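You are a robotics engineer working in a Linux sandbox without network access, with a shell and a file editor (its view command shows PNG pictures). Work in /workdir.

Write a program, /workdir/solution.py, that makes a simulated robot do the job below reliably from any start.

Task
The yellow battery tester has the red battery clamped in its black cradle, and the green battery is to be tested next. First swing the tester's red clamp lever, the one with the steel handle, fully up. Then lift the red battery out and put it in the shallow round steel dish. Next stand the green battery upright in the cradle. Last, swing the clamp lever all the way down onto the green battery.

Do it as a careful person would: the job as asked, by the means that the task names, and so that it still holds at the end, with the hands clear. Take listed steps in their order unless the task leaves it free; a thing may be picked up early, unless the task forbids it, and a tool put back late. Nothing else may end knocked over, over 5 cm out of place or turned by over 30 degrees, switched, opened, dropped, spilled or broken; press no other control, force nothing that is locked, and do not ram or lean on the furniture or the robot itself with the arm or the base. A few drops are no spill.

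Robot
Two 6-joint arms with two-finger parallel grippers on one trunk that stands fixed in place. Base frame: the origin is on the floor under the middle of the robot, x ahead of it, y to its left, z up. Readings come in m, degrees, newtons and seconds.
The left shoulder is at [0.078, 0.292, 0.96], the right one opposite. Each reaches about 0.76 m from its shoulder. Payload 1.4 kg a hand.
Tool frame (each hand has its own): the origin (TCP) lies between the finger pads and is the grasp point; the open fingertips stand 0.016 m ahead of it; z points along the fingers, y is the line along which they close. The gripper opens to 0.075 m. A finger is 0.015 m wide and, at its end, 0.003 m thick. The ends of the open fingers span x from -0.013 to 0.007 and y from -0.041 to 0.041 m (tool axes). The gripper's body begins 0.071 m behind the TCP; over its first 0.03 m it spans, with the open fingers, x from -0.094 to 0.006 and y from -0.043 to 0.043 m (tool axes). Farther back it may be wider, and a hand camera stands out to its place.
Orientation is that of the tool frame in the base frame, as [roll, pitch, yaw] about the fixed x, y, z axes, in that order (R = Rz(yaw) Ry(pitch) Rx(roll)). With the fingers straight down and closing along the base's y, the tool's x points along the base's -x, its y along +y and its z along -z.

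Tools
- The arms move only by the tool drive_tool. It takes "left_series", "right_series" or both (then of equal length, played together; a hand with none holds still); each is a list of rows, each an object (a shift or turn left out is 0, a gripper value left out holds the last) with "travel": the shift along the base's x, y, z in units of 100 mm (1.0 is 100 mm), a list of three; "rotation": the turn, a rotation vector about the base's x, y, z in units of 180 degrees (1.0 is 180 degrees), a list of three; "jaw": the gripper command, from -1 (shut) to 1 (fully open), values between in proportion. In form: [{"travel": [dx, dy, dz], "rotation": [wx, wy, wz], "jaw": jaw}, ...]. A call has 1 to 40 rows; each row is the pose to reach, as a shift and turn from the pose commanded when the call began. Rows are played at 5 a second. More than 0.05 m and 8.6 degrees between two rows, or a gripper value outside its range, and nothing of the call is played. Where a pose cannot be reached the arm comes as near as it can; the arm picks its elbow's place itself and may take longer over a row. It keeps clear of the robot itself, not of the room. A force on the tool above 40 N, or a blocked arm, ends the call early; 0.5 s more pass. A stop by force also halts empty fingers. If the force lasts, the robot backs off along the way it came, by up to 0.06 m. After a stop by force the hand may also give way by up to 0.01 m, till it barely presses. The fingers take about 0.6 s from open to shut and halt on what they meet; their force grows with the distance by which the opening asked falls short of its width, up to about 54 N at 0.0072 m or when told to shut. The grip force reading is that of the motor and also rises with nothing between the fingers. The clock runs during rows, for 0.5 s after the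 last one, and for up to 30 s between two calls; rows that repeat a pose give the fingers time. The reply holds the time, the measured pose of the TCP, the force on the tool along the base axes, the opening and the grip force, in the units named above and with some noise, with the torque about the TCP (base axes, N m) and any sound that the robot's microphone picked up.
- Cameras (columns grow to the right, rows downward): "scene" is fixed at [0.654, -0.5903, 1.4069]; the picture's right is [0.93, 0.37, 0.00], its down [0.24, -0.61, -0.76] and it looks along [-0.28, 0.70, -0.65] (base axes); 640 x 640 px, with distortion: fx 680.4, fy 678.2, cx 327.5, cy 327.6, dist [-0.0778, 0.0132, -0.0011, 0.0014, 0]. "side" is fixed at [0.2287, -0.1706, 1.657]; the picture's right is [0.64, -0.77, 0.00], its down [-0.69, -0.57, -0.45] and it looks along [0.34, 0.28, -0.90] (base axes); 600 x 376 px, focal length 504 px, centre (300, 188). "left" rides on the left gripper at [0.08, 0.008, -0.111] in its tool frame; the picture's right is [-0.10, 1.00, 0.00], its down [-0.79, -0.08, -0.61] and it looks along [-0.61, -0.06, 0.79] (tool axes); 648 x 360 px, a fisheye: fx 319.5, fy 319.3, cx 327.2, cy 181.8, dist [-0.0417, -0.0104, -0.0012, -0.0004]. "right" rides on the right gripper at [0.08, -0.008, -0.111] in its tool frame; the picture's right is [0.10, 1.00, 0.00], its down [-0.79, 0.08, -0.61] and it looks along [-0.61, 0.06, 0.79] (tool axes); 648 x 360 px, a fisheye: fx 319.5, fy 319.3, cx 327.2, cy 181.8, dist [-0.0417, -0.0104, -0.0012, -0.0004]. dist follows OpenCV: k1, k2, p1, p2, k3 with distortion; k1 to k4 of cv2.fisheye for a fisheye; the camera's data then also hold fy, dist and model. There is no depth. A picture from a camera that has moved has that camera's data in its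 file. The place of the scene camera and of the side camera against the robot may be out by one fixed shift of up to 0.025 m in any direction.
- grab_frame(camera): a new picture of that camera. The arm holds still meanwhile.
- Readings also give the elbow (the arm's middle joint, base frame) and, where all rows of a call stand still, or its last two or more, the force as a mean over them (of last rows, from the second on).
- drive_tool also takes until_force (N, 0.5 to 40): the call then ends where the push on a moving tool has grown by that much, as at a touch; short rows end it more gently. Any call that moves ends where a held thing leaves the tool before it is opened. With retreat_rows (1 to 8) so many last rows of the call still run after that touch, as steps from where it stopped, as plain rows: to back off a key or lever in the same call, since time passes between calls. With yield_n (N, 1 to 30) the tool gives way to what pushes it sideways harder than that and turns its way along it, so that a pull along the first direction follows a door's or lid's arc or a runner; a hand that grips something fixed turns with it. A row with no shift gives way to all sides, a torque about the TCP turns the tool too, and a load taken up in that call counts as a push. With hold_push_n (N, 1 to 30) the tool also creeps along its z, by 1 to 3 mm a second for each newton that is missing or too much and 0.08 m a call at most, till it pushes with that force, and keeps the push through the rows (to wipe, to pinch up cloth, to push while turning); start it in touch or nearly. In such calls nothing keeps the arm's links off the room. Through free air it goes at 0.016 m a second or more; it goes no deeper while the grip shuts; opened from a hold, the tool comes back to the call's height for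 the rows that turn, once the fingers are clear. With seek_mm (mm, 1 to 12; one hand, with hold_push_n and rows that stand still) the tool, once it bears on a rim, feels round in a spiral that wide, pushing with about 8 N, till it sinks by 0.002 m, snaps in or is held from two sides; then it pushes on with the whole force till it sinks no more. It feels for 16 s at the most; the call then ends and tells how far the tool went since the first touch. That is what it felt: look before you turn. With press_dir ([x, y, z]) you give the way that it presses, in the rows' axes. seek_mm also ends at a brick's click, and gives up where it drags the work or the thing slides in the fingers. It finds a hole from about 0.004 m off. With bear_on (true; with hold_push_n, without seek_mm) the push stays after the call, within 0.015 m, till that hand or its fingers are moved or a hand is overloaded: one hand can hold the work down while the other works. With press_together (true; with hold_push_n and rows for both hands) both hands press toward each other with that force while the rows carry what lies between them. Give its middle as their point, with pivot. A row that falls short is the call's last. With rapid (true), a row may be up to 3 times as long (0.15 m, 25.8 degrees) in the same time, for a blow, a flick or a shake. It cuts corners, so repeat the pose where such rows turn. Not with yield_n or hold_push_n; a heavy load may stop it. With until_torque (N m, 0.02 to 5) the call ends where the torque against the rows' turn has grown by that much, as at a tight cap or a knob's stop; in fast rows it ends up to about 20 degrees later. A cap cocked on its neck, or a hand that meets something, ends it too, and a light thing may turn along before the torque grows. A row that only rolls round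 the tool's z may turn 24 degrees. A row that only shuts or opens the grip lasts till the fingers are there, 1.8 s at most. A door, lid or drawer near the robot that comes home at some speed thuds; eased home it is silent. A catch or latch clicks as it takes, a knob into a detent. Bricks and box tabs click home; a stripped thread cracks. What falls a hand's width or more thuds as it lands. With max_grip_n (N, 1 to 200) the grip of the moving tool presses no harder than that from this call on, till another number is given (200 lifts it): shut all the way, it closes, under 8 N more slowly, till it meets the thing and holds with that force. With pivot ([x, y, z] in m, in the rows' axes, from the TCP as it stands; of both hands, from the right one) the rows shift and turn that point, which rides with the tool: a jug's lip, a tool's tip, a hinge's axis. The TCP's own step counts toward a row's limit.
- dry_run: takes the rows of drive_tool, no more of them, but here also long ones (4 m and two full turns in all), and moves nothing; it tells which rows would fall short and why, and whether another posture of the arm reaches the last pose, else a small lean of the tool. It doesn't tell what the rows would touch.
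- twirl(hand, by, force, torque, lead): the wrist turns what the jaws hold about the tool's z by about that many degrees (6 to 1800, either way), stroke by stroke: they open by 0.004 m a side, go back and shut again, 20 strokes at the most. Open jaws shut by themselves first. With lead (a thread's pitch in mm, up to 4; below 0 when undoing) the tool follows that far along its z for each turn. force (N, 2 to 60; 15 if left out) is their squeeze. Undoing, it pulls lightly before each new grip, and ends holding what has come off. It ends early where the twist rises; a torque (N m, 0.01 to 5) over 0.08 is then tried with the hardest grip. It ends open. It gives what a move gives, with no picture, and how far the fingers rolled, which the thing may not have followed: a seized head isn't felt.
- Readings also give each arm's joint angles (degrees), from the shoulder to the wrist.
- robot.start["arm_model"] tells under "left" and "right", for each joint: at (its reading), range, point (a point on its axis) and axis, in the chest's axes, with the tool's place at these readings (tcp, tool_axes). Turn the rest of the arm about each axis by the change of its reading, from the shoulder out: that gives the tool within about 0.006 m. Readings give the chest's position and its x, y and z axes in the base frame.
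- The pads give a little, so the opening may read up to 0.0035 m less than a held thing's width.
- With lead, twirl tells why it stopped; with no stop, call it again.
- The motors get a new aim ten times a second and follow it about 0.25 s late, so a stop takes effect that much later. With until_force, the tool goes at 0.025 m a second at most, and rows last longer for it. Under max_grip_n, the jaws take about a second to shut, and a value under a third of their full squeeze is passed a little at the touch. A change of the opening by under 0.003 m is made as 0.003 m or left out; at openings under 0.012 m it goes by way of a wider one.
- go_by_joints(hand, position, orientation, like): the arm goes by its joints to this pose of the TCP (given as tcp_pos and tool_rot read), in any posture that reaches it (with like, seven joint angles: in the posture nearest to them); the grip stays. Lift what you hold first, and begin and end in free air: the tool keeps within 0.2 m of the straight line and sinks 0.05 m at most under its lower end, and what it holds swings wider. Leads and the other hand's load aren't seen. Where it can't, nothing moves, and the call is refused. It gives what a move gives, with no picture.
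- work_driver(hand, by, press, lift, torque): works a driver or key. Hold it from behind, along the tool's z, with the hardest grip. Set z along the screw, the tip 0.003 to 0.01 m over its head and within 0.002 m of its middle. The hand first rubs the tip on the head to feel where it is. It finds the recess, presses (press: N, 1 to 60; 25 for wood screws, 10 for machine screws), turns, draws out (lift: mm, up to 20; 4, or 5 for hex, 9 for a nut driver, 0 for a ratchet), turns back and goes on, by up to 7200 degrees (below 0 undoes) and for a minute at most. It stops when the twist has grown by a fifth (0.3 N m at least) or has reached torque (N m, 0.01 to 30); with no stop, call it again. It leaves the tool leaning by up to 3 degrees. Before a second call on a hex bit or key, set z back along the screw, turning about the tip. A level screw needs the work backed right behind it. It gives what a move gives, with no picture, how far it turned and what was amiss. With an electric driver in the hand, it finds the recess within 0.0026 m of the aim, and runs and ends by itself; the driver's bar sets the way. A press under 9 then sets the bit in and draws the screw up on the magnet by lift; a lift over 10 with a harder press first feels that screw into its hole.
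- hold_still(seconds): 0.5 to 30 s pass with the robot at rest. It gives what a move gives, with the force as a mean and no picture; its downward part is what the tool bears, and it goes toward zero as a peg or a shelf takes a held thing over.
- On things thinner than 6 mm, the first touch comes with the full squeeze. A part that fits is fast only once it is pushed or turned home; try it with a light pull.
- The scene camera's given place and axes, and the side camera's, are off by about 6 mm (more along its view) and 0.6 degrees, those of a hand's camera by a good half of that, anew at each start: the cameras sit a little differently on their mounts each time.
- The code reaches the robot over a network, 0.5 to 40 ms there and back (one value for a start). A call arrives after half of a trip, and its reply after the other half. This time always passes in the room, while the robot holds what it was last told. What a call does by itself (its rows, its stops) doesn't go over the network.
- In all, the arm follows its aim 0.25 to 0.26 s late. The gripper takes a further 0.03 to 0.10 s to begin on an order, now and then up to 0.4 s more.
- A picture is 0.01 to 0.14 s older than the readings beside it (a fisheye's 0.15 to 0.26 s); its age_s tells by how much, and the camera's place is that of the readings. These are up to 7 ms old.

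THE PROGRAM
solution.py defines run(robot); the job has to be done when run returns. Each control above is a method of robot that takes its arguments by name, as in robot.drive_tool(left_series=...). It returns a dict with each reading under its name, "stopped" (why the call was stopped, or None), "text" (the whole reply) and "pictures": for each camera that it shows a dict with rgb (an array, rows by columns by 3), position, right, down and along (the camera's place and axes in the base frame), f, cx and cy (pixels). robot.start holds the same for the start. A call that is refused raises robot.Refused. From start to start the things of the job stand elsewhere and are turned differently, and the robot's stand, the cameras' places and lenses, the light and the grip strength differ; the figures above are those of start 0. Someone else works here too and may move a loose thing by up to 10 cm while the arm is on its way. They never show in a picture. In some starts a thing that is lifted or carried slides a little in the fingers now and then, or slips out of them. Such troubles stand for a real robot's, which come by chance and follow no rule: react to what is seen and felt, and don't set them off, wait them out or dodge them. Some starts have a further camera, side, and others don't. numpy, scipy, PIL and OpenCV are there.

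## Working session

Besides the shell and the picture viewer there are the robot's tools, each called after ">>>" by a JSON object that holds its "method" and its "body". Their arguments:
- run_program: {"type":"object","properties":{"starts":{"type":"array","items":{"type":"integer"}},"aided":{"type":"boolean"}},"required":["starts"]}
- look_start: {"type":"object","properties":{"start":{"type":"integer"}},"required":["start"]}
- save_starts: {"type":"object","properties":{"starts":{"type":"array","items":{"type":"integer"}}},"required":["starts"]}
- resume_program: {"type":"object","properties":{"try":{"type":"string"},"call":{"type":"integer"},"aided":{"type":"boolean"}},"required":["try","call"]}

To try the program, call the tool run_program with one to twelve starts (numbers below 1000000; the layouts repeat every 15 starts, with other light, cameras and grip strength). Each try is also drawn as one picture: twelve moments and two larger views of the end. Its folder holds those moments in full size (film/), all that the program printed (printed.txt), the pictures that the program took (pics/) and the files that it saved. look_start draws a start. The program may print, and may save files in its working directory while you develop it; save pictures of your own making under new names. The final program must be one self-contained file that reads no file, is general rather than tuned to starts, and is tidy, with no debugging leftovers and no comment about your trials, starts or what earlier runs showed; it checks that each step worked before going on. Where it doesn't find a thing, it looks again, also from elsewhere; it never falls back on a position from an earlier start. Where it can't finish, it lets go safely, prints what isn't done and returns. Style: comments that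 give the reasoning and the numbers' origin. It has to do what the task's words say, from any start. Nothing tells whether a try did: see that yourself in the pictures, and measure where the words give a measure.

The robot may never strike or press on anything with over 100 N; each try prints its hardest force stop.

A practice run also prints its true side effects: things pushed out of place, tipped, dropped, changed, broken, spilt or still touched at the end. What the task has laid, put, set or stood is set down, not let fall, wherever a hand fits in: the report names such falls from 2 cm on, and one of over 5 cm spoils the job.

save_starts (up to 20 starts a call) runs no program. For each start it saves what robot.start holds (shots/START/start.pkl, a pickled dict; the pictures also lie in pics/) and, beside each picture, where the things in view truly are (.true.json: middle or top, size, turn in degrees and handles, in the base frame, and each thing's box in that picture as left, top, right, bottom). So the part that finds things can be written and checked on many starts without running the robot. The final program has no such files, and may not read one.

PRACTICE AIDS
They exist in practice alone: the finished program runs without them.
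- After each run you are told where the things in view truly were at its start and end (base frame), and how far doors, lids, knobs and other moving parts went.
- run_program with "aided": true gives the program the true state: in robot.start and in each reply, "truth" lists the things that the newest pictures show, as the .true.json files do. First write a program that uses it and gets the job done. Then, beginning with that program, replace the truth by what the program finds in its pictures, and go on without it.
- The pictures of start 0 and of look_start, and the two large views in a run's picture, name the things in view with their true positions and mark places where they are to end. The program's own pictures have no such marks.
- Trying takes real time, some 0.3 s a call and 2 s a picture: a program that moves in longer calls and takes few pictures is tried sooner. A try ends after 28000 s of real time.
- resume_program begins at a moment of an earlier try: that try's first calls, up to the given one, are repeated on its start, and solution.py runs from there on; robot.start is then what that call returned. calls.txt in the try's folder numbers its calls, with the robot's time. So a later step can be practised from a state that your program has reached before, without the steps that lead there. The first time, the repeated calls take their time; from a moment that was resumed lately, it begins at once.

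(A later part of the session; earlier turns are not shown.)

>>> {"method": "run_program", "body": {"starts": [8,13], "aided": true}}

```text
start 8: the program ran to its end; ended at 270 s after 158 calls; force stops 0; side effects: none; picture: runs/007_start8/film.png
truly, at the start (base frame, m): battery tester contact arm middle [0.509, 0.092, 0.884], turned to 1.2 degrees (shut 0.0, open 100.0); torch battery middle [0.499, 0.092, 0.837], turned -90.0 degrees; steel parts dish middle [0.348, -0.19, 0.793], turned 23.0 degrees; torch battery middle [0.427, 0.165, 0.81], turned 105.0 degrees; battery tester cradle top [0.5, 0.092, 0.807], turned -90.0 degrees; battery tester test button middle [0.487, 0.008, 0.811], slid to -0.0 (shut 0.0, open 0.005); battery tester middle [0.521, 0.048, 0.826], turned -90.0 degrees; dry ball bearing middle [0.55, -0.19, 0.787], turned -90.0 degrees; new spark plug middle [0.61, 0.255, 0.829], turned -90.0 degrees; combination spanner middle [0.51, 0.412, 0.783], turned -90.0 degrees; cylinder head middle [0.61, 0.3, 0.799], turned -90.0 degrees; old spark plug middle [0.61, 0.345, 0.829], turned -90.0 degrees
truly, at the end (base frame, m): battery tester contact arm middle [0.566, 0.071, 0.901], turned to 100.0 degrees (shut 0.0, open 100.0); torch battery middle [0.351, -0.193, 0.814], turned -161.0 degrees; steel parts dish middle [0.348, -0.19, 0.793], turned 24.0 degrees; torch battery middle [0.518, 0.077, 0.837], turned 131.0 degrees; battery tester cradle top [0.515, 0.078, 0.807], turned -98.0 degrees; combination spanner middle [0.51, 0.412, 0.783], turned -90.0 degrees; sanding block middle [0.54, -0.58, 0.797], turned -90.0 degrees; old spark plug middle [0.61, 0.345, 0.829], turned -90.0 degrees; bearing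 packer lever middle [0.648, -0.395, 0.876], turned to -0.0 degrees (shut 0.0, open 14.0); socket middle [0.63, 0.46, 0.797], turned -90.0 degrees; cylinder head middle [0.61, 0.3, 0.799], turned -90.0 degrees; new spark plug middle [0.61, 0.255, 0.829], turned -90.0 degrees; dry ball bearing middle [0.55, -0.19, 0.787], turned -90.0 degrees
truly, parts that move: battery tester contact arm turns from 0 (shut) to 100 (open) degrees: 1.2 at the start, 1.2 to 100 on the way, 100 at the end; battery tester test button slides from 0 (shut) to 5 (open) mm: -0 at the start, -0 to -0 on the way, -0 at the end; bearing packer lid turns from 0 (shut) to 100 (open) degrees: -0 at the start, -0 to -0 on the way, -0 at the end; bearing packer lever turns from 0 (shut) to 14 (open) degrees: -0 at the start, -0 to -0 on the way, -0 at the end
0 Step: swing the lever up
40 Trouble: the left arm didn't finish a move (stopped in row 4 (left hand): the held thing left the tool; the commanded pose is now the measured one)
46 Step: swing the lever up
75 Step: put the red battery in the dish
75 Trouble: the right hand finds no clear way
76 Step: put the red battery in the dish
76 Trouble: the right hand finds no clear way
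77 Step: put the red battery in the dish
77 Trouble: the right hand finds no clear way
78 Step: put the red battery in the dish
78 Trouble: the right hand finds no clear way
79 Step: put the red battery in the dish
79 Trouble: the right hand finds no clear way
80 Step: put the red battery in the dish
105 Step: stand the green battery in the cradle
144 Step: swing the lever down
154 Trouble: the right arm didn't finish a move (stopped in row 14 (right hand): the arm was blocked (hand on something outside); the commanded pose is now the measured one)

start 13: the program ran to its end; ended at 372 s after 184 calls; force stops 0; side effects: none; picture: runs/007_start13/film.png
truly, at the start (base frame, m): battery tester contact arm middle [0.609, 0.111, 0.884], turned to 1.2 degrees (shut 0.0, open 100.0); torch battery middle [0.599, 0.111, 0.837], turned -90.0 degrees; steel parts dish middle [0.51, -0.11, 0.793], turned -90.0 degrees; torch battery middle [0.6, 0.23, 0.81], turned -90.0 degrees; battery tester cradle top [0.599, 0.111, 0.807], turned -90.0 degrees; battery tester test button middle [0.587, 0.027, 0.811], slid to -0.0 (shut 0.0, open 0.005); battery tester middle [0.62, 0.067, 0.826], turned -90.0 degrees
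truly, at the end (base frame, m): battery tester contact arm middle [0.607, 0.109, 0.884], turned to 1.2 degrees (shut 0.0, open 100.0); torch battery middle [0.598, 0.11, 0.837], turned -92.0 degrees; steel parts dish middle [0.51, -0.11, 0.793], turned -90.0 degrees; torch battery middle [0.6, 0.23, 0.81], turned -90.0 degrees; battery tester cradle top [0.598, 0.11, 0.807], turned -92.0 degrees; combination spanner middle [0.61, 0.432, 0.783], turned -90.0 degrees
truly, parts that move: battery tester contact arm turns from 0 (shut) to 100 (open) degrees: 1.2 at the start, 1.2 to 1.2 on the way, 1.2 at the end; battery tester test button slides from 0 (shut) to 5 (open) mm: -0 at the start, -0 to -0 on the way, -0 at the end; bearing packer lid turns from 0 (shut) to 100 (open) degrees: -0 at the start, -0 to -0 on the way, -0 at the end; bearing packer lever turns from 0 (shut) to 14 (open) degrees: -0 at the start, -0 to -0 on the way, -0 at the end
0 Step: swing the lever up
21 Trouble: the right arm didn't finish a move (stopped in row 16 (right hand): the arm was blocked (hand on something outside); the commanded pose is now the measured one)
23 Trouble: the right hand finds no clear way
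28 Step: swing the lever up
43 Trouble: the right arm didn't finish a move (stopped in row 16 (right hand): the arm was blocked (hand on something outside); the commanded pose is now the measured one)
47 Step: swing the lever up
58 Trouble: the right arm didn't finish a move (stopped in row 16 (right hand): the arm was blocked (hand on something outside); the commanded pose is now the measured one)
60 Trouble: the right hand finds no clear way
65 Step: swing the lever up
79 Trouble: the right arm didn't finish a move (stopped in row 16 (right hand): the arm was blocked (hand on something outside); the commanded pose is now the measured one)
82 Trouble: the right hand finds no clear way
87 Step: swing the lever up
99 Trouble: the right arm didn't finish a move (stopped in row 16 (right hand): the arm was blocked (hand on something outside); the commanded pose is now the measured one)
103 Step: swing the lever up
113 Trouble: the right arm didn't finish a move (stopped in row 17 (right hand): the arm was blocked (hand on something outside); the commanded pose is now the measured one)
117 Step: swing the lever up
127 Trouble: the right arm didn't finish a move (stopped in row 16 (right hand): the arm was blocked (hand on something outside); the commanded pose is now the measured one)
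131 Step: swing the lever up
144 Trouble: the right arm didn't finish a move (stopped in row 16 (right hand): the arm was blocked (hand on something outside); the commanded pose is now the measured one)
149 Step: swing the lever up
160 Trouble: the right arm didn't finish a move (stopped in row 16 (right hand): the arm was blocked (hand on something outside); the commanded pose is now the measured one)
165 Step: swing the lever up
181 Trouble: the right arm didn't finish a move (stopped in row 15 (right hand): the arm was blocked (hand on something outside); the commanded pose is now the measured one)
```

```bash
ls /workdir/runs
```

```text
002_start11
003_start13
003_start3
004_start11
004_start3
004_start8
005_start8
006_start13
006_start8
007_start13
007_start8
```

```bash
cd /workdir; cut -c1-230 runs/007_start8/log.txt | sed -n 1,150p
```

```text
     0 side loc tester sh 0.96 n 160 d [ -2.5 -10.3   4.5] [-0.   0.1 -0. ]  LEV 1.2 BAT [0.499, 0.092, 0.837] t0 BAT [0.427, 0.165, 0.81] t0 TES [0.521, 0.048, 0.826] tilt 0
     0 lever scene 1.1  LEV 1.2 BAT [0.499, 0.092, 0.837] t0 BAT [0.427, 0.165, 0.81] t0 TES [0.521, 0.048, 0.826] tilt 0
     0 scene loc red sh 1.00 n 24 d [-0.2 -0.2 -0. ] [ 0. -0.  0.] 
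     0 scene loc green sh 0.00 n 0 d [0. 0. 0.] [0. 0. 0.] 
     find_cells scene green [(array([-84.2,  84.3,  16.6]), np.float64(1.0), np.float64(0.71))]
     0 dish scene [-149.7 -285.2    0. ] 0.65
SURVEY 0 tester [496.7  93.  780. ] 0.1 lev 1.1 {'red': (array([-0.2, -0.2, 56.1]), 0), 'green': (array([-73.7,  73.8,  29.1]), 1)} dish [-149.7 -285.2    0. ] cpu 3
## Step: swing the lever up
 > face_lever []
   1 t6 l move [-93.1  -0.3 188.3] err [-0.9 -0.3 -1.3] [ 0.3 -0.3 -0.3] F [ 0. -1.  2.] My 0.06 op 74.9 str 
     2 left loc tester sh 0.79 n 173 d [  1.6   0.8 -10.4] [ 0.3  2.1 -1.4]  LEV 1.2 BAT [0.499, 0.092, 0.837] t0 BAT [0.427, 0.165, 0.81] t0 TES [0.521, 0.048, 0.826] tilt 0
   3 t8 l move [-77.    0.1 153.7] err [-2.   0.  -1.3] [0.1 0.3 0. ] F [ 0. -1.  2.] My 0.06 op 74.9 str 
     4 left loc tester sh 0.84 n 219 d [-0.   1.1  0.2] [-0.3  0.3  0.3]  LEV 1.2 BAT [0.499, 0.092, 0.837] t0 BAT [0.427, 0.165, 0.81] t0 TES [0.521, 0.048, 0.826] tilt 0
 > hold_tester []
   5 t13 r move [ -41.6 -150.2  163.2] err [-1.4  0.  -1.5] [-0.2  0.  -0. ] F [0. 0. 2.] My -0.01 op 74.9 str 
     6 right loc tester sh 0.96 n 196 d [5.  8.8 7.7] [ 2.4  0.1 -0.3]  LEV 1.2 BAT [0.499, 0.092, 0.837] t0 BAT [0.427, 0.165, 0.81] t0 TES [0.521, 0.048, 0.826] tilt 0
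   7 t15 r move [ -25.8 -135.4  122.3] err [-0.5 -0.1 -1.2] [ 0.4  0.3 -0.1] F [3. 2. 2.] My 0.01 op 74.9 str 
     8 right loc tester sh 0.93 n 232 d [-0.5 -0.   0.1] [-0.1  0.2 -0.1]  LEV 1.2 BAT [0.499, 0.092, 0.837] t0 BAT [0.427, 0.165, 0.81] t0 TES [0.521, 0.048, 0.826] tilt 0
   9 t17 r move [   0.6 -112.    68. ] err [ 0.8 -1.7 -0.1] [ 0.3  0.2 -0.3] F [-5. -4.  2.] My 0.06 op 0.0 str 
     10 right loc tester sh 0.96 n 289 d [-1.8  2.6  1.6] [-0.  -0.1  0. ]  LEV 1.2 BAT [0.499, 0.092, 0.837] t0 BAT [0.427, 0.165, 0.81] t0 TES [0.521, 0.048, 0.826] tilt 0
   11 t18 r move [  -1.3 -109.8   45. ] err [-1.1  0.4  0.9] [-0.2 -0.1  0. ] F [-1. -1.  1.] My 0.01 op 0.0 str 
     12 right loc tester sh 0.88 n 253 d [-0.5  0.6 -0.1] [-0.2 -0.1 -0. ]  LEV 1.2 BAT [0.499, 0.092, 0.837] t0 BAT [0.427, 0.165, 0.81] t0 TES [0.521, 0.048, 0.826] tilt 0
   13 t20 r move [   0.2 -109.4   39.1] err [0.4 0.8 3. ] [ 0.2 -0.3  0.1] F [-1. -1.  3.] My 0.10 op 0.0 str 
   14 t23 r move [  -1.3 -112.2   34.2] err [-1.1 -2.  -3.9] [-0.7  1.1 -0.4] F [-3. -2. 16.] My -0.11 op 0.0 str [ 0.   4.7  3.2 10.4  1.3 -0.1]
 > work_catch [1]
 > pinch_lever [np.float64(58.91617894304146), 200]
   15 t25 l move [-40.6   1.7 132.5] err [ 0.1  1.7 -1.4] [0.1 0.1 0.1] F [-0.  0.  2.] My 0.08 op 35.9 str 
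     16 left loc tester sh 0.84 n 123 d [ 1.1 -2.9 -2.4] [ 0.4  0.  -0.4]  LEV 1.2 BAT [0.5, 0.092, 0.838] t0 BAT [0.427, 0.165, 0.81] t0 TES [0.521, 0.048, 0.826] tilt 0
   17 t27 l move [-21.1  -1.2 121.3] err [-0.1 -1.2 -0.7] [ 0.2  0.1 -0.3] F [-3.  2.  1.] My 0.04 op 35.9 str 
     18 left loc tester sh 0.83 n 125 d [1.8 1.  1.1] [-0.2  0.   0.3]  LEV 1.2 BAT [0.5, 0.092, 0.838] t0 BAT [0.427, 0.165, 0.81] t0 TES [0.521, 0.048, 0.826] tilt 0
   19 t29 l move [ -9.4   0.1 115.5] err [ 1.3  0.1 -0.4] [ 0.3 -0.2 -0.4] F [-4.  2.  2.] My 0.02 op 35.9 str 
   20 grip 7.0 F 56.4
   21 t32 l move [ -7.1   0.6 120.1] err [-0.6  0.2  0.1] [-0.3 -0.1  0.2] F [-6.  2.  1.] My 0.00 op 7.0 str [ 0.   0.2 -0.3  0.2  0.   0. ]
   22 t33 l move [ -5.3   0.8 124.1] err [-1.2  0.4  0.5] [-0.  -0.   0.4] F [-5.  2.  0.] My -0.09 op 7.0 str [-0.1  0.4 -0.5  0.2 -0.3  0. ]
   23 t34 l move [ -3.2   1.2 127.8] err [-1.8  0.8  0.7] [-0.1  0.2  0.3] F [-6.  3.  2.] My -0.08 op 7.0 str [-0.1  0.8 -0.7  0.2 -0.3  0. ]
 > leave_lever []
   24 t35 l move [ -3.2   1.3 128. ] err [-0.   0.1  0.2] [-0. -0. -0.] F [-4.  2.  1.] My -0.04 op 7.0 str 
   26 t37 l move [-28.    1.9 147.9] err [-0.4  1.  -5.3] [ 0.2  0.5 -0.3] F [ 4. -2.  0.] My -0.09 op 33.0 str 
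 > face_lever []
   27 t39 l move [-75.4   0.2 155.8] err [-0.4  0.2  0.8] [-0.1 -0.3  0.2] F [ 2. -1. -1.] My -0.02 op 74.9 str 
     28 left loc tester sh 0.90 n 235 d [-3.  -0.2  1.7] [-0.2 -0.  -0.2]  LEV 16.1 BAT [0.501, 0.092, 0.837] t0 BAT [0.427, 0.165, 0.81] t0 TES [0.521, 0.048, 0.826] tilt 0
     29 lever scene 17.9  LEV 16.1 BAT [0.501, 0.092, 0.837] t0 BAT [0.427, 0.165, 0.81] t0 TES [0.521, 0.048, 0.826] tilt 0
     31 lever right None  LEV 16.1 BAT [0.501, 0.092, 0.837] t0 BAT [0.427, 0.165, 0.81] t0 TES [0.521, 0.048, 0.826] tilt 0
     31 lever left 15.2  LEV 16.1 BAT [0.501, 0.092, 0.837] t0 BAT [0.427, 0.165, 0.81] t0 TES [0.521, 0.048, 0.826] tilt 0
 > swing [104.0]
 > pinch_lever [55, 4]
   32 t43 l move [-39.7   0.7 131.6] err [-0.6  0.7  1. ] [ 0.3  0.2 -0.1] F [ 1. -0.  3.] My 0.07 op 35.9 str 
     33 left loc tester sh 0.84 n 141 d [ 2.4 -0.8 -1.8] [ 0.3 -0.1 -0. ]  LEV 16.0 BAT [0.501, 0.092, 0.837] t0 BAT [0.427, 0.165, 0.81] t0 TES [0.522, 0.048, 0.826] tilt 0
   34 t45 l move [-20.1  -1.2 121.1] err [ 0.2 -1.2  3.6] [-0.3 -0.2 -0.3] F [-3.  2.  1.] My 0.01 op 35.9 str 
   35 t46 l move [-20.4   0.8 116.5] err [-0.1  0.8 -1. ] [ 0.1 -0.3  0.4] F [-1.  0.  2.] My 0.09 op 35.9 str 
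     36 left loc tester sh 0.78 n 144 d [0.8 1.1 0.4] [-0.1  0.2  0.3]  LEV 16.0 BAT [0.501, 0.092, 0.837] t0 BAT [0.427, 0.165, 0.81] t0 TES [0.522, 0.048, 0.826] tilt 0
   37 t48 l move [ -9.4  -0.1 111.6] err [ 1.1 -0.1  1. ] [-0.3 -0.2 -0.2] F [-4.  1.  1.] My 0.06 op 35.9 str 
   38 grip 17.7 F 3.8
   39 t54 l move [ 27.5   0.2 130.6] err [-14.    0.1  -7.3] [ 1.3  3.3 -1.5] F [-8.  3.  1.] My 0.03 op 19.0 str 
      ! stopped in row 4 (left hand): the held thing left the tool; the commanded pose is now the measured one
## Trouble: the left arm didn't finish a move (stopped in row 4 (left hand): the held thing left the tool; the commanded pose is now the measured one)
 > withdraw []
   42 t62 r move [ 42.1 -88.7 132.1] err [60.5 40.7 60.6] [  9.4 -14.2   1. ] F [ 1.  1. -2.] My -0.01 op 0.0 str 
   43 t66 l move [-246.2  329.   251. ] err [0.  1.6 1. ] [-0.1 -0.   0.6] F [-2. -1. -2.] My -0.03 op 34.1 str 
   44 t72 r move [-245.1 -508.8  265.3] err [ 2.4  3.8 15.3] [-0.5 -1.8  0.4] F [-0.  0. -1.] My -0.03 op 0.0 str 
   45 t73 r move [-247.4 -512.9  252.6] err [ 0.1 -0.3  2.6] [-0.4 -0.1 -0.1] F [-1.  1.  2.] My 0.00 op 0.0 str 
     46 scene loc tester sh 0.97 n 213 d [27.1 -2.9  0. ] [ 0. -0. -2.]  LEV 57.3 BAT [0.526, 0.089, 0.837] t0 BAT [0.427, 0.165, 0.81] t0
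     46 lever scene 56.2  LEV 57.3 BAT [0.526, 0.089, 0.837] t0 BAT [0.427, 0.165, 0.81] t0
     46 scene loc red sh 1.00 n 32 d [-0.3 -0.   0.2] [-0.  0.  0.] 
     46 scene loc green sh 0.00 n 0 d [0. 0. 0.] [0. 0. 0.] 
     find_cells scene green [(array([-112. ,   81.8,   19.7]), np.float64(0.11), np.float64(0.82))]
     46 scene loc green sh 0.89 n 48 d [ 0.4  0.2 -0.4] [ 0.4 -0.1 -0. ] 
     46 dish scene [-166.9 -288.2    0. ] 0.64
SURVEY 46 tester [523.8  90.1 780. ] -1.9 lev 56.2 {'red': (array([-0.3, -0. , 56.3]), 0), 'green': (array([-114.9,   84.6,   16.4]), 84)} dish [-166.9 -288.2    0. ] cpu 12
## Step: swing the lever up
 > face_lever []
   47 t80 l move [-75.3   1.9 152.7] err [-0.2  1.9 -2.3] [-0.  -0.   0.4] F [ 1. -1.  3.] My 0.04 op 74.9 str 
     48 left loc tester sh 0.85 n 238 d [-3.6 -0.   0.7] [-0.4 -0.2  0. ]  LEV 57.3 BAT [0.526, 0.089, 0.837] t0 BAT [0.427, 0.165, 0.81] t0 TES [0.546, 0.044, 0.826] tilt 0
 > hold_tester []
   49 t86 r move [ -25.6 -134.9  123.8] err [-0.3  0.4  0.3] [0.3 0.3 0. ] F [-0.  1.  4.] My 0.13 op 74.9 str 
     50 right loc tester sh 0.91 n 226 d [ 0.7 -1.3 -0.9] [0.2 0.2 0.3]  LEV 57.3 BAT [0.526, 0.089, 0.837] t0 BAT [0.427, 0.165, 0.81] t0 TES [0.546, 0.044, 0.826] tilt 0
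   51 t88 r move [   1.3 -110.4   69. ] err [ 1.5 -0.2  0.9] [ 0.2 -0.4 -0.2] F [-4. -4.  2.] My 0.01 op 0.0 str 
     52 right loc tester sh 0.96 n 293 d [-0.7  1.1  1.1] [ 0.  -0.1 -0.1]  LEV 57.3 BAT [0.526, 0.089, 0.837] t0 BAT [0.427, 0.165, 0.81] t0 TES [0.546, 0.044, 0.826] tilt 0
   53 t90 r move [  -0.8 -109.1   44.3] err [-0.5  1.1  0.2] [ 0.2 -0.2  0. ] F [ 0. -1.  2.] My 0.03 op 0.0 str 
     54 right loc tester sh 0.85 n 240 d [-0.   0.5  0. ] [-0.2 -0.3 -0.1]  LEV 57.3 BAT [0.526, 0.089, 0.837] t0 BAT [0.427, 0.165, 0.81] t0 TES [0.546, 0.044, 0.826] tilt 0
   55 t92 r move [   2.1 -107.8   38.9] err [2.4 2.3 2.8] [ 0.6 -1.   0.1] F [ 0. -1.  2.] My 0.10 op 0.0 str 
   56 t95 r move [  -1.2 -111.4   34.2] err [-1.  -1.2 -3.9] [-1.   0.4  0. ] F [ 0. -0. 12.] My -0.02 op 0.0 str [ 0.   4.9  3.3 10.5  1.3 -0.1]
 > swing [104.0]
 > pinch_lever [55, 4]
   57 t97 l move [-21.8   0.3 149.1] err [-0.2  0.3 -3.6] [ 0.2  0.7 -0. ] F [ 2. -1.  1.] My 0.02 op 35.9 str 
     58 left loc tester sh 0.81 n 70 d [ 2.8 -0.8 -0.2] [ 0.1 -0.3 -0.1]  LEV 57.3 BAT [0.526, 0.089, 0.837] t0 BAT [0.427, 0.165, 0.81] t0 TES [0.546, 0.044, 0.826] tilt 0
   59 t98 l move [ -2.8   0.5 138.6] err [-0.   0.5 -1. ] [ 0.2 -0.1  0.1] F [-4.  2.  0.] My 0.07 op 35.9 str 
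     60 left loc tester sh 0.69 n 61 d [-0.   0.9  0.8] [ 0.4  0.5 -0.3]  LEV 57.3 BAT [0.526, 0.089, 0.837] t0 BAT [0.427, 0.165, 0.81] t0 TES [0.546, 0.044, 0.826] tilt 0
   61 t100 l move [  7.    0.5 132.2] err [-0.   0.5 -0.5] [ 0.  -0.2 -0.2] F [-4.  2. -0.] My -0.03 op 35.9 str 
   62 grip 17.4 F 7.1
   63 t105 l move [ 38.9  -0.  139.3] err [-2.5  0.1  1.5] [-0.2  0.3  0.2] F [-5.  2.  1.] My -0.01 op 17.7 str 
   64 t106 l move [ 41.7   0.1 138.7] err [0.3 0.1 0.9] [-0.1 -0.1  0. ] F [-6.  3.  2.] My -0.08 op 17.7 str 
 > leave_lever []
   66 t109 l move [ 14.2   1.4 150.8] err [ 1.4  1.5 -8.2] [ 0.5  0.5 -0.3] F [ 5. -2.  0.] My -0.03 op 43.7 str 
 > face_lever []
   67 t111 l move [-77.   -0.4 154.1] err [-2.  -0.3 -0.9] [ 0.1  0.6 -0. ] F [ 1. -1. -1.] My -0.05 op 74.6 str 
     68 left loc tester sh 0.91 n 233 d [-3.5 -1.6  1.1] [-0.4 -0.2  0.4]  LEV 100.0 BAT [0.527, 0.089, 0.837] t0 BAT [0.427, 0.165, 0.81] t0 TES [0.546, 0.044, 0.826] tilt 0
     69 lever scene 98.8  LEV 100.0 BAT [0.527, 0.089, 0.837] t0 BAT [0.427, 0.165, 0.81] t0 TES [0.546, 0.044, 0.826] tilt 0
     71 lever right None  LEV 100.0 BAT [0.527, 0.089, 0.837] t0 BAT [0.427, 0.165, 0.81] t0 TES [0.546, 0.044, 0.826] tilt 0
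     71 lever left 100.2  LEV 100.0 BAT [0.527, 0.089, 0.837] t0 BAT [0.427, 0.165, 0.81] t0 TES [0.546, 0.044, 0.826] tilt 0
 > withdraw []
   72 t117 r move [ -21.4 -130.9   63.5] err [-2.9 -2.3 -7.8] [-0.5  1.3  0.3] F [ 1.  2. -2.] My -0.02 op 0.0 str 
   73 t122 l move [-285.1  320.8  251.5] err [-0.7  0.   1.5] [-0.1 -0.1  0.1] F [-1. -2. -3.] My -0.01 op 74.6 str 
   74 t128 r move [-256.8 -519.3  254.2] err [ 0.1 -0.5  4.2] [-0.3 -0.3  0. ] F [-1.  2. -2.] My -0.05 op 0.0 str 
     75 scene loc tester sh 0.96 n 217 d [ -8.8 -11.9  -0. ] [ 0.  -0.  -6.6]  LEV 100.0 BAT [0.518, 0.077, 0.837] t0 BAT [0.427, 0.165, 0.81] t0
     75 lever scene 98.9  LEV 100.0 BAT [0.518, 0.077, 0.837] t0 BAT [0.427, 0.165, 0.81] t0
     75 scene loc red sh 1.00 n 24 d [-0.3 -0.2  0.1] [-0.1  0.1 -0. ] 
     75 scene loc green sh 0.00 n 0 d [0. 0. 0.] [0. 0. 0.] 
     find_cells scene green [(array([-103.8,   74.2,   28.5]), np.float64(1.0), np.float64(0.87))]
     75 scene loc green sh 0.92 n 48 d [0.1 0.  0.3] [0.1 0.1 0. ] 
     75 dish scene [-125.6 -292.5    0. ] 0.65
SURVEY 75 tester [514.9  78.2 780. ] -8.5 lev 98.9 {'red': (array([-0.3, -0.2, 56.2]), 0), 'green': (array([-103.2,   73.7,   29.1]), 1)} dish [-125.6 -292.5    0. ] cpu 18
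## Step: put the red battery in the dish
 > pick ['red']
 grip chosen right (38, np.float64(9.739823912399224))
## Trouble: the right hand finds no clear way
 > withdraw []
     76 scene loc tester sh 0.99 n 223 d [-0.  0.  0.] [ 0. -0. -0.]  LEV 100.0 BAT [0.518, 0.077, 0.837] t0 BAT [0.427, 0.165, 0.81] t0
     76 lever scene 98.9  LEV 100.0 BAT [0.518, 0.077, 0.837] t0 BAT [0.427, 0.165, 0.81] t0
     76 scene loc red sh 1.00 n 29 d [-0.4 -0.   0.3] [-0.   0.1 -0. ] 
     76 scene loc green sh 0.00 n 0 d [0. 0. 0.] [0. 0. 0.] 
     find_cells scene green [(array([-103.8,   74.2,   28.6]), np.float64(1.0), np.float64(0.86))]
     76 scene loc green sh 0.96 n 54 d [-0.1  0.2 -0. ] [ 0.1  0.3 -0. ] 
     76 dish scene [-125.5 -292.5    0. ] 0.64
SURVEY 76 tester [514.9  78.2 780. ] -8.5 lev 98.9 {'red': (array([-0.4, -0.1, 56.4]), 0), 'green': (array([-103.3,   73.8,   29.1]), 1)} dish [-125.5 -292.5    0. ] cpu 20
## Step: put the red battery in the dish
 > pick ['red']
 grip chosen right (38, np.float64(9.757609171466513))
## Trouble: the right hand finds no clear way
 > withdraw []
     77 scene loc tester sh 0.99 n 223 d [ 0. -0.  0.] [ 0. -0. -0.]  LEV 100.0 BAT [0.518, 0.077, 0.837] t0 BAT [0.427, 0.165, 0.81] t0
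     77 lever scene 98.8  LEV 100.0 BAT [0.518, 0.077, 0.837] t0 BAT [0.427, 0.165, 0.81] t0
     77 scene loc red sh 1.00 n 29 d [-0.4 -0.   0.3] [-0.   0.1 -0. ] 
     77 scene loc green sh 0.00 n 0 d [0. 0. 0.] [0. 0. 0.] 
     find_cells scene green [(array([-103.8,   74.1,   28.6]), np.float64(1.0), np.float64(0.87))]
     77 scene loc green sh 0.96 n 54 d [-0.1  0.1 -0. ] [ 0.2  0.1 -0. ] 
     77 dish scene [-125.6 -292.5    0. ] 0.65
SURVEY 77 tester [515.   78.2 780. ] -8.5 lev 98.8 {'red': (array([-0.4, -0.1, 56.4]), 0), 'green': (array([-103.4,   73.9,   29.1]), 1)} dish [-125.6 -292.5    0. ] cpu 22
## Step: put the red battery in the dish
 > pick ['red']
 grip chosen right (38, np.float64(9.755085998832214))
## Trouble: the right hand finds no clear way
 > withdraw []
     78 scene loc tester sh 0.99 n 223 d [-0.  0.  0.] [ 0. -0. -0.]  LEV 100.0 BAT [0.518, 0.077, 0.837] t0 BAT [0.427, 0.165, 0.81] t0
     78 lever scene 98.9  LEV 100.0 BAT [0.518, 0.077, 0.837] t0 BAT [0.427, 0.165, 0.81] t0
     78 scene loc red sh 0.93 n 27 d [-0.4 -0.   0.3] [-0.1  0.1 -0. ] 
     78 scene loc green sh 0.00 n 0 d [0. 0. 0.] [0. 0. 0.] 
     find_cells scene green [(array([-103.6,   74. ,   28.9]), np.float64(1.0), np.float64(0.87))]
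     78 scene loc green sh 0.96 n 54 d [-0.  0.  0.] [ 0.1  0.1 -0. ] 
     78 dish scene [-125.5 -292.5    0. ] 0.65
```

View /workdir/runs/007_start8/film.png

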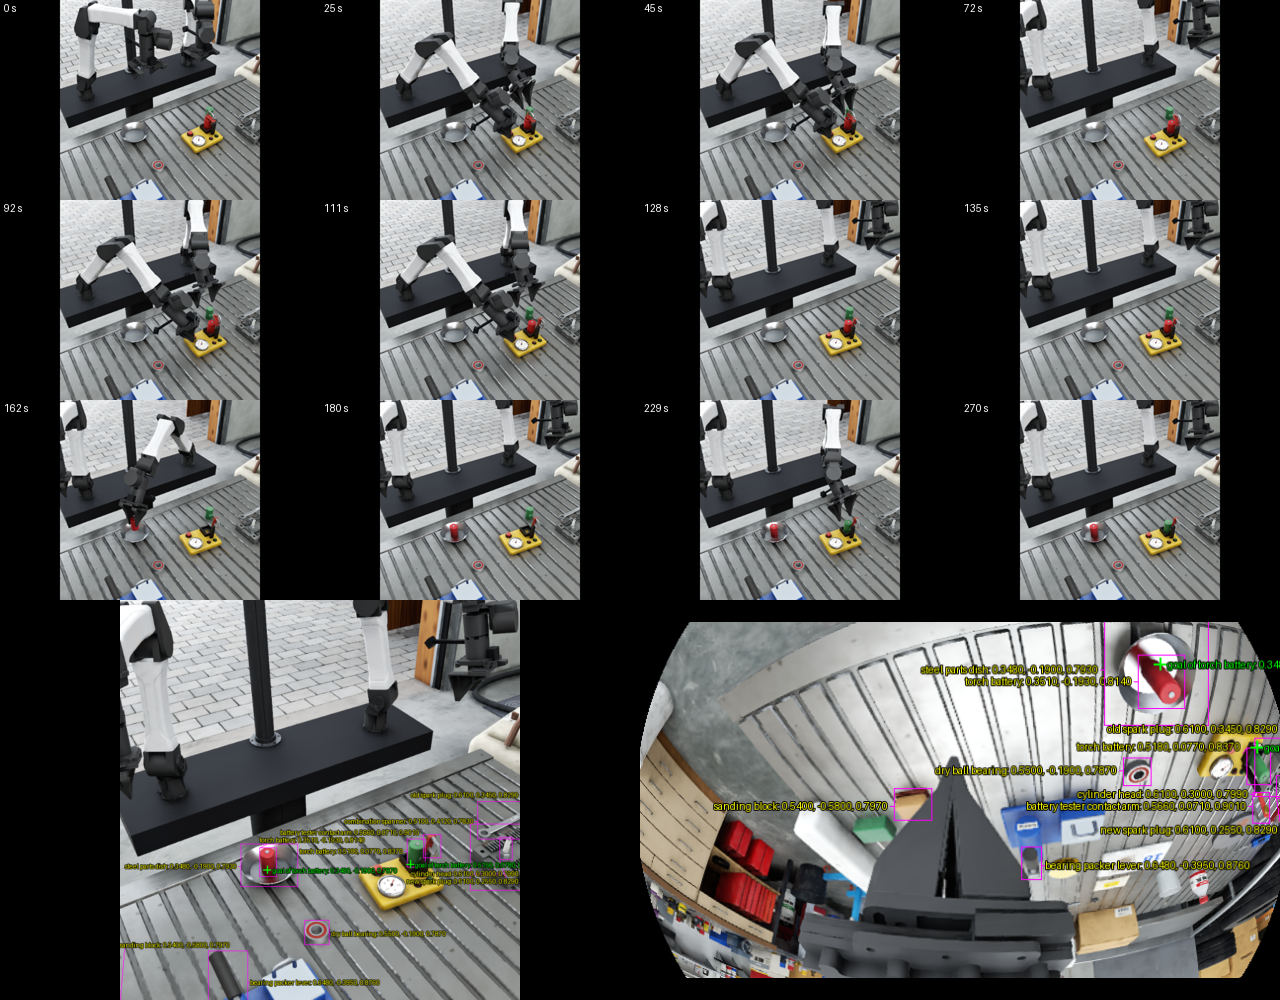

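```bash
cd /workdir; cut -c1-200 runs/007_start8/log.txt | awk '/SURVEY 80/{f=1} f' | sed 's/  LEV.*//' | head -150; echo; cut -c1-200 runs/007_start13/log.txt | sed 's/  LEV.*//' | sed -n 8,42p
```

```text
SURVEY 80 tester [514.9  78.2 780. ] -8.5 lev 98.9 {'red': (array([-0.4, -0.1, 56.4]), 0), 'green': (array([-103.3,   73.8,   29.1]), 1)} dish [-125.7 -292.4    0. ] cpu 27
## Step: put the red battery in the dish
 > pick ['red']
 grip chosen left (45, np.float64(3.993718750058825))
   81 t143 l move [-49.4 -12.7 121.9] err [-0.9 -1.8  3. ] [ 0.1 -0.2  0.1] F [0. 0. 2.] My 0.05 op 74.6 str 
     82 left loc tester sh 0.77 n 174 d [ 2.   3.1 -1. ] [0.5 0.  0.3]
     82 left loc red sh 0.89 n 93 d [0.4 0.2 0.1] [ 0.  -0.5 -0. ] 
   83 t145 l move [-24.9  -5.7  96.2] err [-0.8 -0.4  2. ] [-0.1 -0.  -0.2] F [-4.  3.  1.] My -0.01 op 64.5 str 
     84 left loc tester sh 0.82 n 253 d [-0.1 -0.2 -0.3] [0.  0.1 0.4]
     84 left loc red sh 0.90 n 113 d [ 0.5  0.2 -0.3] [-0.1 -0.  -0. ] 
   85 t148 l move [-0.1 -0.6 69. ] err [-0.7 -0.9 -0.2] [ 0.1  0.1 -0.4] F [-4.  2.  0.] My 0.03 op 64.5 str 
     86 left loc tester sh 0.83 n 293 d [-0.8 -0.2  0.2] [-0.   0.1  0. ]
     86 left loc red sh 0.87 n 131 d [0.3 0.  0.3] [-0.3 -0.5 -0. ] 
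   87 t150 l move [ 0.2  1.3 69.1] err [-0.5  0.9 -0.3] [0.1 0.1 0.2] F [-3.  2. -1.] My 0.01 op 64.5 str 
   88 grip 32.0 F 56.0
   89 t153 l move [-4.6  3.6 82.2] err [ -4.6   3.4 -12.9] [1.  1.8 0.1] F [-0. -1. -4.] My -0.03 op 32.0 str 
   90 t154 l move [-1.   0.  97.1] err [-1.5 -0.7  2. ] [ 0.2  0.2 -0.3] F [-2.  3. -2.] My -0.03 op 32.0 str 
     91 left loc tester sh 0.81 n 197 d [-2.6 -0.4  0.6] [-0.2 -0.4  0.3]
     91 left loc red sh 0.96 n 108 d [-0.1  0.4  0.3] [-0.2 -0.7  0. ] 
     held [8.6 0.4 8.9] axis [-0.687, 0.014, -0.727] foot [ 2.7  1.1 55. ] lean 1.0
 > put_in_dish []
   92 t162 l move [-127.4 -288.7   87.2] err [-0.8  4.3  2.7] [-0.6  1.1 -0. ] F [-1.  3. -1.] My 0.03 op 32.0 str 
     93 left loc tester sh 0.00 n 0 d [0. 0. 0.] [0. 0. 0.]
     93 left loc red sh 0.79 n 102 d [-0.3  0.1  0.6] [ 0.8 -0.2  0. ] 
     held [8.4 0.2 8.4] axis [-0.695, 0.003, -0.719] foot [-128.  -288.4   46.3] lean 0.8
   95 t163 l move [-129.5 -290.1   60. ] err [-3.4  3.2 -4.9] [ 0.9  0.8 -0.4] F [-0. -0.  1.] My 0.06 op 32.0 str 
   96 t164 l move [-123.9 -295.2   66.9] err [ 1.4 -2.7  2. ] [-0.5 -0.1  0.2] F [ 2. -4. -1.] My 0.10 op 32.0 str 
 > lower [0.015]
   97 t166 l move [-125.7 -292.7   50.7] err [0.  0.  0.8] [-0.1 -0.2 -0.1] F [-0.  1.  1.] My 0.07 op 32.0 str 
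   98 t167 l move [-124.  -295.4   50.6] err [ 1.3 -2.9  2.9] [-0.7 -0.1 -0. ] F [-2.  4.  1.] My 0.01 op 32.0 str [0. 0. 0. 0. 0. 0.]
   99 t168 l move [-124.3 -295.9   50.4] err [ 0.9 -3.3  2.8] [-0.8 -0.3 -0.2] F [ 1. -2.  3.] My 0.13 op 32.0 str [0.  0.  0.2 0.6 0.2 0. ]
 > let_stand []
   100 t169 l move [-123.6 -296.    50.6] err [ 0.7 -0.3  0.2] [-0.3 -0.1 -0. ] F [ 1. -2.  2.] My 0.13 op 32.0 str 
   102 t172 l move [-143.1 -269.4   83.7] err [ 2.6 -1.3 -2. ] [-0.3 -0.3 -0.1] F [ 3. -4. -1.] My -0.03 op 58.0 str 
 > withdraw []
   103 t174 l move [-157.1 -250.7  120.3] err [ 1.5 -1.   0.1] [-0.1 -0.   0. ] F [ 2. -4. -0.] My -0.02 op 58.0 str 
   104 t180 l move [-314.8  298.7  252.8] err [-2.4  0.   2.8] [ 0.1 -0.  -0.1] F [-1. -2. -2.] My -0.02 op 58.0 str 
     105 scene loc tester sh 0.98 n 207 d [-3.   1.2  0. ] [ 0.  -0.   0.7]
     105 lever scene 98.7
     105 scene loc red sh 0.00 n 0 d [0. 0. 0.] [0. 0. 0.] 
     find_cells scene red [(array([-127.7, -292.5,   30.5]), np.float64(1.0), np.float64(0.83))]
     105 scene loc red sh 1.00 n 62 d [ 2.1  0.8 -2.7] [ 0.6  0.8 -0. ] 
     105 scene loc green sh 0.00 n 0 d [0. 0. 0.] [0. 0. 0.] 
     find_cells scene green [(array([-99.3,  74.4,  29.3]), np.float64(1.0), np.float64(0.91))]
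     105 scene loc green sh 1.00 n 58 d [-0.   0.2  0.1] [0.2 0.1 0. ] 
     105 dish scene [-127.8 -290.4    0. ] 0.60
SURVEY 105 tester [512.   79.4 780. ] -7.8 lev 98.7 {'red': (array([-129.1, -292.2,   29.1]), 1), 'green': (array([-99.4,  74.5,  29.1]), 2)} dish [-127.8 -290.4    0. ] cpu 35
## Step: stand the green battery in the cradle
 > pick ['green']
 grip chosen left (45, np.float64(-20.129064537376767))
   106 t189 l move [-148.2   86.6   93.8] err [-0.2  1.6  2.2] [0.1 0.  0. ] F [-0.  0.  2.] My 0.06 op 74.9 str 
     107 left loc tester sh 0.70 n 89 d [ 2.  -8.9  0.8] [-0.9  0.3 -0.5]
     107 left loc green sh 0.80 n 107 d [-0.6  1.3 -0.5] [-1.1 -0.4  0. ] 
   108 t191 l move [-123.9   79.1   67.6] err [ 0.2 -1.9  1.2] [-0.2 -0.3 -0.3] F [-3.  2.  2.] My 0.08 op 65.0 str 
     109 left loc tester sh 0.75 n 92 d [ 3.5 -4.8 -1.3] [-0.5  0.2 -1.2]
     109 left loc green sh 0.79 n 128 d [-6.2  1.8  2. ] [ 0.2 -0.3 -0.1] 
   110 t194 l move [-105.3   75.4   44.4] err [ 1.1 -1.4  0.7] [ 0.2 -0.4 -0.2] F [-3.  0.  2.] My 0.11 op 65.0 str 
     111 left loc tester sh 0.76 n 87 d [ 3.1 -0.6 -0.3] [-0.3 -0.3 -0.6]
     111 left loc green sh 0.94 n 189 d [-3.1  0.9  0.5] [1.2 1.8 0. ] 
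   112 t195 l move [-108.9   77.1   44.2] err [ 0.8 -0.2  0. ] [-0.4 -0.2 -0.3] F [-1. -1.  2.] My -0.02 op 65.0 str 
   113 grip 31.2 F 55.9
   114 t198 l move [-114.7   78.6   63. ] err [-5.1  2.6 -6.9] [0.6 1.8 0.2] F [-0.  0. -3.] My -0.09 op 31.2 str 
   115 t200 l move [-112.2   78.    67.4] err [-2.7  1.6 -2.5] [ 0.3  0.7 -0.2] F [ 2. -1. -2.] My 0.05 op 31.2 str 
   116 t200 l move [-107.1   76.6   71.6] err [ 2.1 -0.4  1.7] [-0.1 -0.3 -0.2] F [-1.  0. -3.] My -0.03 op 31.2 str 
     117 left loc tester sh 0.79 n 99 d [1.6 0.3 2. ] [-0.4 -0.  -0.3]
     117 left loc green sh 0.87 n 114 d [ 0.9 -0.  -0.5] [-1.  -1.9  0.1] 
     held [9.2 0.3 9.5] axis [-0.716, -0.009, -0.698] foot [-108.7   75.6   28. ] lean 0.7
 > put_in_cradle []
   118 t204 l move [  1.1  -0.1 100. ] err [ 1.4 -0.1  2.7] [ 0.6 -0.7 -0. ] F [-4.  2. -1.] My -0.03 op 31.2 str 
     119 left loc tester sh 0.82 n 180 d [-13.8   6.8   2.2] [2.  0.8 2.1]
     120 left loc tester sh 0.80 n 175 d [-0.2  0.1  0.1] [0.  0.  0.1]
     120 left loc green sh 0.93 n 121 d [-0.8  0.1  0.2] [-0.3 -0.7  0.1] 
     held [9.5 0.4 8.8] axis [-0.707, -0.004, -0.707] foot [15.1 -3.2 56.1] lean 2.8
   121 t208 l move [ 0.4  0.9 86.6] err [-0.   1.1 -0.4] [ 0.5 -0.3 -0. ] F [-0.  0.  0.] My 0.01 op 31.2 str 
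   122 t209 l move [-0.4  1.3 86.1] err [-0.8  1.7 -0.9] [0.3 0.3 0.4] F [-2.  2. -1.] My 0.02 op 31.2 str 
   123 t210 l move [-0.2 -0.9 86.4] err [-0.9 -0.5 -0.6] [0.  0.1 0.1] F [ 3. -1.  0.] My -0.02 op 31.2 str 
   124 t210 l move [ 1.6  0.5 87.2] err [1.1 0.6 0.2] [ 0.1 -0.3 -0.2] F [-4.  2. -2.] My -0.13 op 31.2 str 
     125 left loc tester sh 0.84 n 210 d [ 0.2  1.6 -0.2] [-0.1  0.2  0. ]
     126 left loc tester sh 0.84 n 208 d [ 0.  -0.1 -0. ] [-0.  0.  0.]
     126 left loc green sh 0.92 n 120 d [ 0.5  0.  -0.3] [0.4 1.3 0.1] 
     held [9.4 0.4 9.3] axis [-0.722, -0.012, -0.691] foot [ 0.8 -0.6 45.1] lean 1.0
   127 t213 l move [-2.   0.  80.7] err [-1.8  0.5 -6.6] [0.4 1.  0.1] F [ 4. -3. -3.] My 0.03 op 31.2 str 
   128 t214 l move [ 0.5  0.9 86.3] err [ 0.8  1.  -1. ] [ 0.4 -0.2  0. ] F [ 4. -2. -2.] My 0.02 op 31.2 str 
   129 t215 l move [ 0.3 -0.5 89. ] err [ 0.4 -0.3  1.7] [-0.2 -0.2  0.1] F [ 0. -2. -3.] My -0.04 op 31.2 str 
   130 t216 l move [ 0.2 -0.1 88.6] err [0.3 0.1 1.3] [ 0.1 -0.  -0.3] F [-4.  2. -3.] My -0.09 op 31.2 str 
     131 left loc tester sh 0.83 n 202 d [ 0.3  0.5 -0. ] [-0.   0.   0.2]
     132 left loc tester sh 0.83 n 201 d [ 0.1  0.  -0. ] [ 0.   0.  -0.1]
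     132 left loc green sh 0.91 n 118 d [ 0. -0. -0.] [-0.   0.   0.1] 
     held [9.4 0.3 9.4] axis [-0.723, -0.012, -0.691] foot [-0.  -0.4 46.3] lean 0.1
 > lower [0.008]
   133 t219 l move [ 0.5 -1.  80.3] err [ 0.6 -0.9  5.9] [-0.4 -0.8 -0.1] F [-0. -0.  1.] My 0.07 op 31.2 str 
   134 t220 l move [-1.4 -0.4 76. ] err [-1.2 -0.1 -1.3] [-0.1  0.1  0.3] F [-4.  2. -1.] My -0.02 op 31.2 str [-0.1  0.  -0.3  0.1  0.   0. ]
   135 t221 l move [ 0.6 -0.9 73.4] err [ 0.7 -0.8  0.4] [-0.4 -0.3  0.1] F [-2.  0.  1.] My -0.03 op 31.2 str [-0.1  0.1 -0.3  0.1  0.  -0.2]
   136 t222 l move [ 0.   0.1 70.5] err [0.3 0.2 0.1] [ 0.2 -0.2 -0.3] F [-1.  0.  1.] My 0.08 op 31.2 str [-0.1  0.1 -0.3  0.1  0.  -0.2]
   137 t224 l move [ 1.7 -0.7 69.8] err [ 1.9 -0.8  2.3] [-0.2 -0.7 -0.1] F [-0.  1.  1.] My 0.12 op 31.2 str [-0.1  0.3 -0.3  0.1  0.   0. ]
   138 t225 l move [ 2.1 -1.9 69.9] err [ 2.1 -2.   3.1] [-0.3 -0.4 -0.1] F [-1.  1.  0.] My 0.09 op 31.2 str [-0.1  0.4 -0.3  0.2  0.   0. ]
 > let_stand []
   139 t226 l move [ 2.1 -2.2 69.9] err [-0.1 -0.3 -0. ] [ 0.  -0.1  0.1] F [0. 0. 1.] My 0.06 op 31.2 str 
   141 t228 l move [-29.5 -11.2 104.4] err [ 3.9 -2.2  0.2] [-0.1 -0.9  0.3] F [ 3. -2. -0.] My 0.00 op 57.2 str 
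 > withdraw []
   142 t230 l move [-54.9 -13.9 141.3] err [0.4 2.1 1.4] [ 0.1 -0.4  0.2] F [ 4. -2. -0.] My 0.00 op 57.2 str 
   143 t235 l move [-307.7  301.9  253.4] err [-2.   0.3  3.4] [-0.1 -0.2  0.2] F [-1. -2. -3.] My -0.01 op 57.2 str 
     144 scene loc tester sh 0.97 n 220 d [-0.1 -0.1  0. ] [ 0.  -0.   0.1]
     144 lever scene 98.9
     144 scene loc red sh 0.00 n 0 d [0. 0. 0.] [0. 0. 0.] 
     find_cells scene red [(array([-128.5, -292.2,   30. ]), np.float64(1.0), np.float64(0.82))]
     144 scene loc red sh 1.00 n 61 d [-0.3  0.1 -0.2] [ 0.3  0.4 -0. ] 
     144 scene loc green sh 0.97 n 33 d [ 1.3 -0.1 -1.1] [0.1 0.  0. ] 
     144 dish scene [-126.3 -291.5    0. ] 0.60
SURVEY 144 tester [511.9  79.4 780. ] -7.7 lev 98.9 {'red': (array([-129.4, -291.9,   29.1]), 2), 'green': (array([ 1.3,  0.1, 55. ]), 0)} dish [-126.3 -291.5    0. ] cpu 46
## Step: swing the lever down
 > face_lever []
   145 t242 l move [-76.6  -0.  159.7] err [-1.6  0.2  4.7] [ 0.4 -0.3 -0. ] F [-3.  2.  1.] My -0.07 op 74.9 str 
     146 left loc tester sh 0.83 n 225 d [-2.  -1.7 -2.1] [-0.3  0.4 -0.4]
 > hold_tester []
   147 t248 r move [ -24.3 -133.2  128.4] err [1.3 1.9 4.9] [ 0.4 -0.7  0. ] F [-1. -1.  3.] My 0.10 op 74.9 str 
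     148 right loc tester sh 0.88 n 215 d [ 0.6 -1.4 -0.8] [0.4 0.6 0.2]
   149 t250 r move [  -0.7 -109.6   71.7] err [-0.3  0.7  3.6] [ 0.2 -0.   0.2] F [-5. -1.  0.] My 0.03 op 0.0 str 
     150 right loc tester sh 0.95 n 293 d [ 0.4 -0.8  0.6] [-0.1  0.  -0.3]
   151 t252 r move [   0.5 -110.6   43.4] err [ 0.7 -0.4 -0.7] [-0.1  0.1  0.1] F [ 0. -0.  1.] My 0.02 op 0.0 str 
     152 right loc tester sh 0.82 n 230 d [ 0.3  0.3 -0.4] [-0.3 -0.5 -0.1]
   153 t254 r move [   2.1 -109.4   38.8] err [2.5 0.5 2.6] [ 0.3 -0.4 -0.2] F [ 1. -1.  2.] My 0.11 op 0.0 str 
      ! stops so far: 1
      ! stopped in row 14 (right hand): the arm was blocked (hand on something outside); the commanded pose is now the measured one
## Trouble: the right arm didn't finish a move (stopped in row 14 (right hand): the arm was blocked (hand on something outside); the commanded pose is now the measured one)
 > withdraw []
      ! stops so far: 1
   155 t260 r move [ -20.4 -129.1   66. ] err [ -8.3  -4.  -12. ] [-1.4  2.3  0.2] F [ 4.  2. -2.] My -0.03 op 0.0 str 
      ! stops so far: 1
   156 t264 l move [-305.7  302.3  256.9] err [-0.3  0.   6.9] [-0.  -0.3  0.2] F [-2. -2. -2.] My 0.02 op 74.9 str 
      ! stops so far: 1
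   157 t265 l move [-304.2  302.8  252.7] err [1.2 0.3 2.7] [ 0.2 -0.4  0.1] F [2. 2. 1.] My 0.05 op 74.9 str 
      ! stops so far: 1
   158 t270 r move [-195.4 -533.1  247.2] err [-3.5 -2.5 -2.8] [0.2 1.2 0.2] F [-2.  2. -3.] My -0.04 op 0.0 str 

## Step: swing the lever up
 > face_lever []
   1 t6 l move [-93.1  -0.4 182.6] err [-0.9 -0.4 -7. ] [ 0.4  1.1 -0.1] F [ 6. -3.  2.] My 0.04 op 74.9 str 
   2 t7 l move [-92.   -0.4 192. ] err [ 0.2 -0.4  2.4] [-0.4 -0.7 -0. ] F [ 5. -2.  1.] My 0.07 op 74.9 str 
     3 left loc tester sh 0.72 n 146 d [ -2.9 -14.2   5.5] [-1.9 -1.2 -1. ]
   4 t9 l move [-75.2   0.8 160.2] err [-0.2  0.8  5.2] [-0.3 -1.  -0.1] F [ 1. -2.  2.] My 0.09 op 74.9 str 
     5 left loc tester sh 0.91 n 223 d [-0.8 -0.7 -0. ] [0.2 0.1 0. ]
 > hold_tester []
   6 t14 r move [ -41.6 -150.4  160.1] err [-1.3 -0.2 -4.6] [-0.4  0.4  0.1] F [12.  6.  1.] My 0.06 op 74.9 str 
     7 right loc tester sh 0.94 n 224 d [-7.1  1.6 11.3] [ 2.8  0.9 -3. ]
   8 t15 r move [ -25.6 -136.2  129.3] err [-0.4 -0.9  5.8] [ 0.1 -0.7 -0.3] F [ 1. -0.  2.] My 0.05 op 74.9 str 
     9 right loc tester sh 0.96 n 236 d [-1.8  4.6 -1.9] [0.  0.3 0.3]
   10 t17 r move [   2.8 -110.4   64.7] err [ 3.  -0.2 -3.4] [ 0.1 -0.3 -0.2] F [-10.  -5.  -0.] My -0.08 op 0.0 str 
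   11 t18 r move [  -2.2 -109.4   63. ] err [-2.   0.9 -5.1] [-0.2  0.8  0.2] F [ 2. -0.  0.] My 0.01 op 0.0 str 
   12 t19 r move [  -1.8 -114.    57.6] err [ -1.6  -3.7 -10.5] [-0.6  0.8 -0.4] F [-1.  0. -1.] My 0.00 op 0.0 str 
   13 t20 r move [  -3.3 -109.9   64. ] err [-3.1  0.4 -4.1] [-0.3  0.6  0.2] F [-1. -0. -2.] My -0.06 op 0.0 str 
     14 right loc tester sh 0.96 n 295 d [-0.6  1.2  2.6] [ 0.1 -0.1 -0.1]
   15 t22 r move [   2.  -109.3   55.5] err [ 2.2  0.9 11.4] [ 0.4 -0.8 -0.1] F [ 1. -1.  2.] My -0.02 op 0.0 str 
   16 t23 r move [  -1.8 -110.6   40.7] err [-1.6 -0.3 -3.4] [-0.1  0.3  0.1] F [1. 1. 2.] My 0.05 op 0.0 str 
   17 t24 r move [  -1.6 -111.3   42.4] err [-1.4 -1.  -1.7] [-0.4  0.2 -0.2] F [ 7.  1. -1.] My 0.14 op 0.0 str 
   18 t24 r move [   1.4 -109.7   45.4] err [1.6 0.5 1.3] [ 0.2 -0.2  0.1] F [-6. -3.  1.] My -0.01 op 0.0 str 
     19 right loc tester sh 0.93 n 266 d [ 0.7 -0.6 -1.3] [-0.1  0.  -0.1]
   20 t26 r move [   0.9 -109.    39.1] err [1.1 1.2 3. ] [ 0.5 -0.5 -0.1] F [-0. -0.  3.] My 0.09 op 0.0 str 
      ! stops so far: 1
      ! stopped in row 16 (right hand): the arm was blocked (hand on something outside); the commanded pose is now the measured one
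## Trouble: the right arm didn't finish a move (stopped in row 16 (right hand): the arm was blocked (hand on something outside); the commanded pose is now the measured one)
 > withdraw []
      ! stops so far: 1
   22 t32 r move [ -20.9 -128.2   64. ] err [ -7.5  -2.8 -13.5] [-1.4  2.  -0.3] F [ 2.  3. -1.] My -0.02 op 0.0 str 
      ! stops so far: 1
   23 t36 l move [-364.8  300.5  251.5] err [-1.5  0.1  1.5] [ 0.2 -0.3  0.2] F [ 1. -1. -2.] My -0.01 op 74.9 str 
## Trouble: the right hand finds no clear way
     24 scene loc tester sh 0.96 n 52 d [-0.3 -0.1  0. ] [ 0.  -0.  -0.3]
     24 lever scene None
     25 lever side -0.2
```

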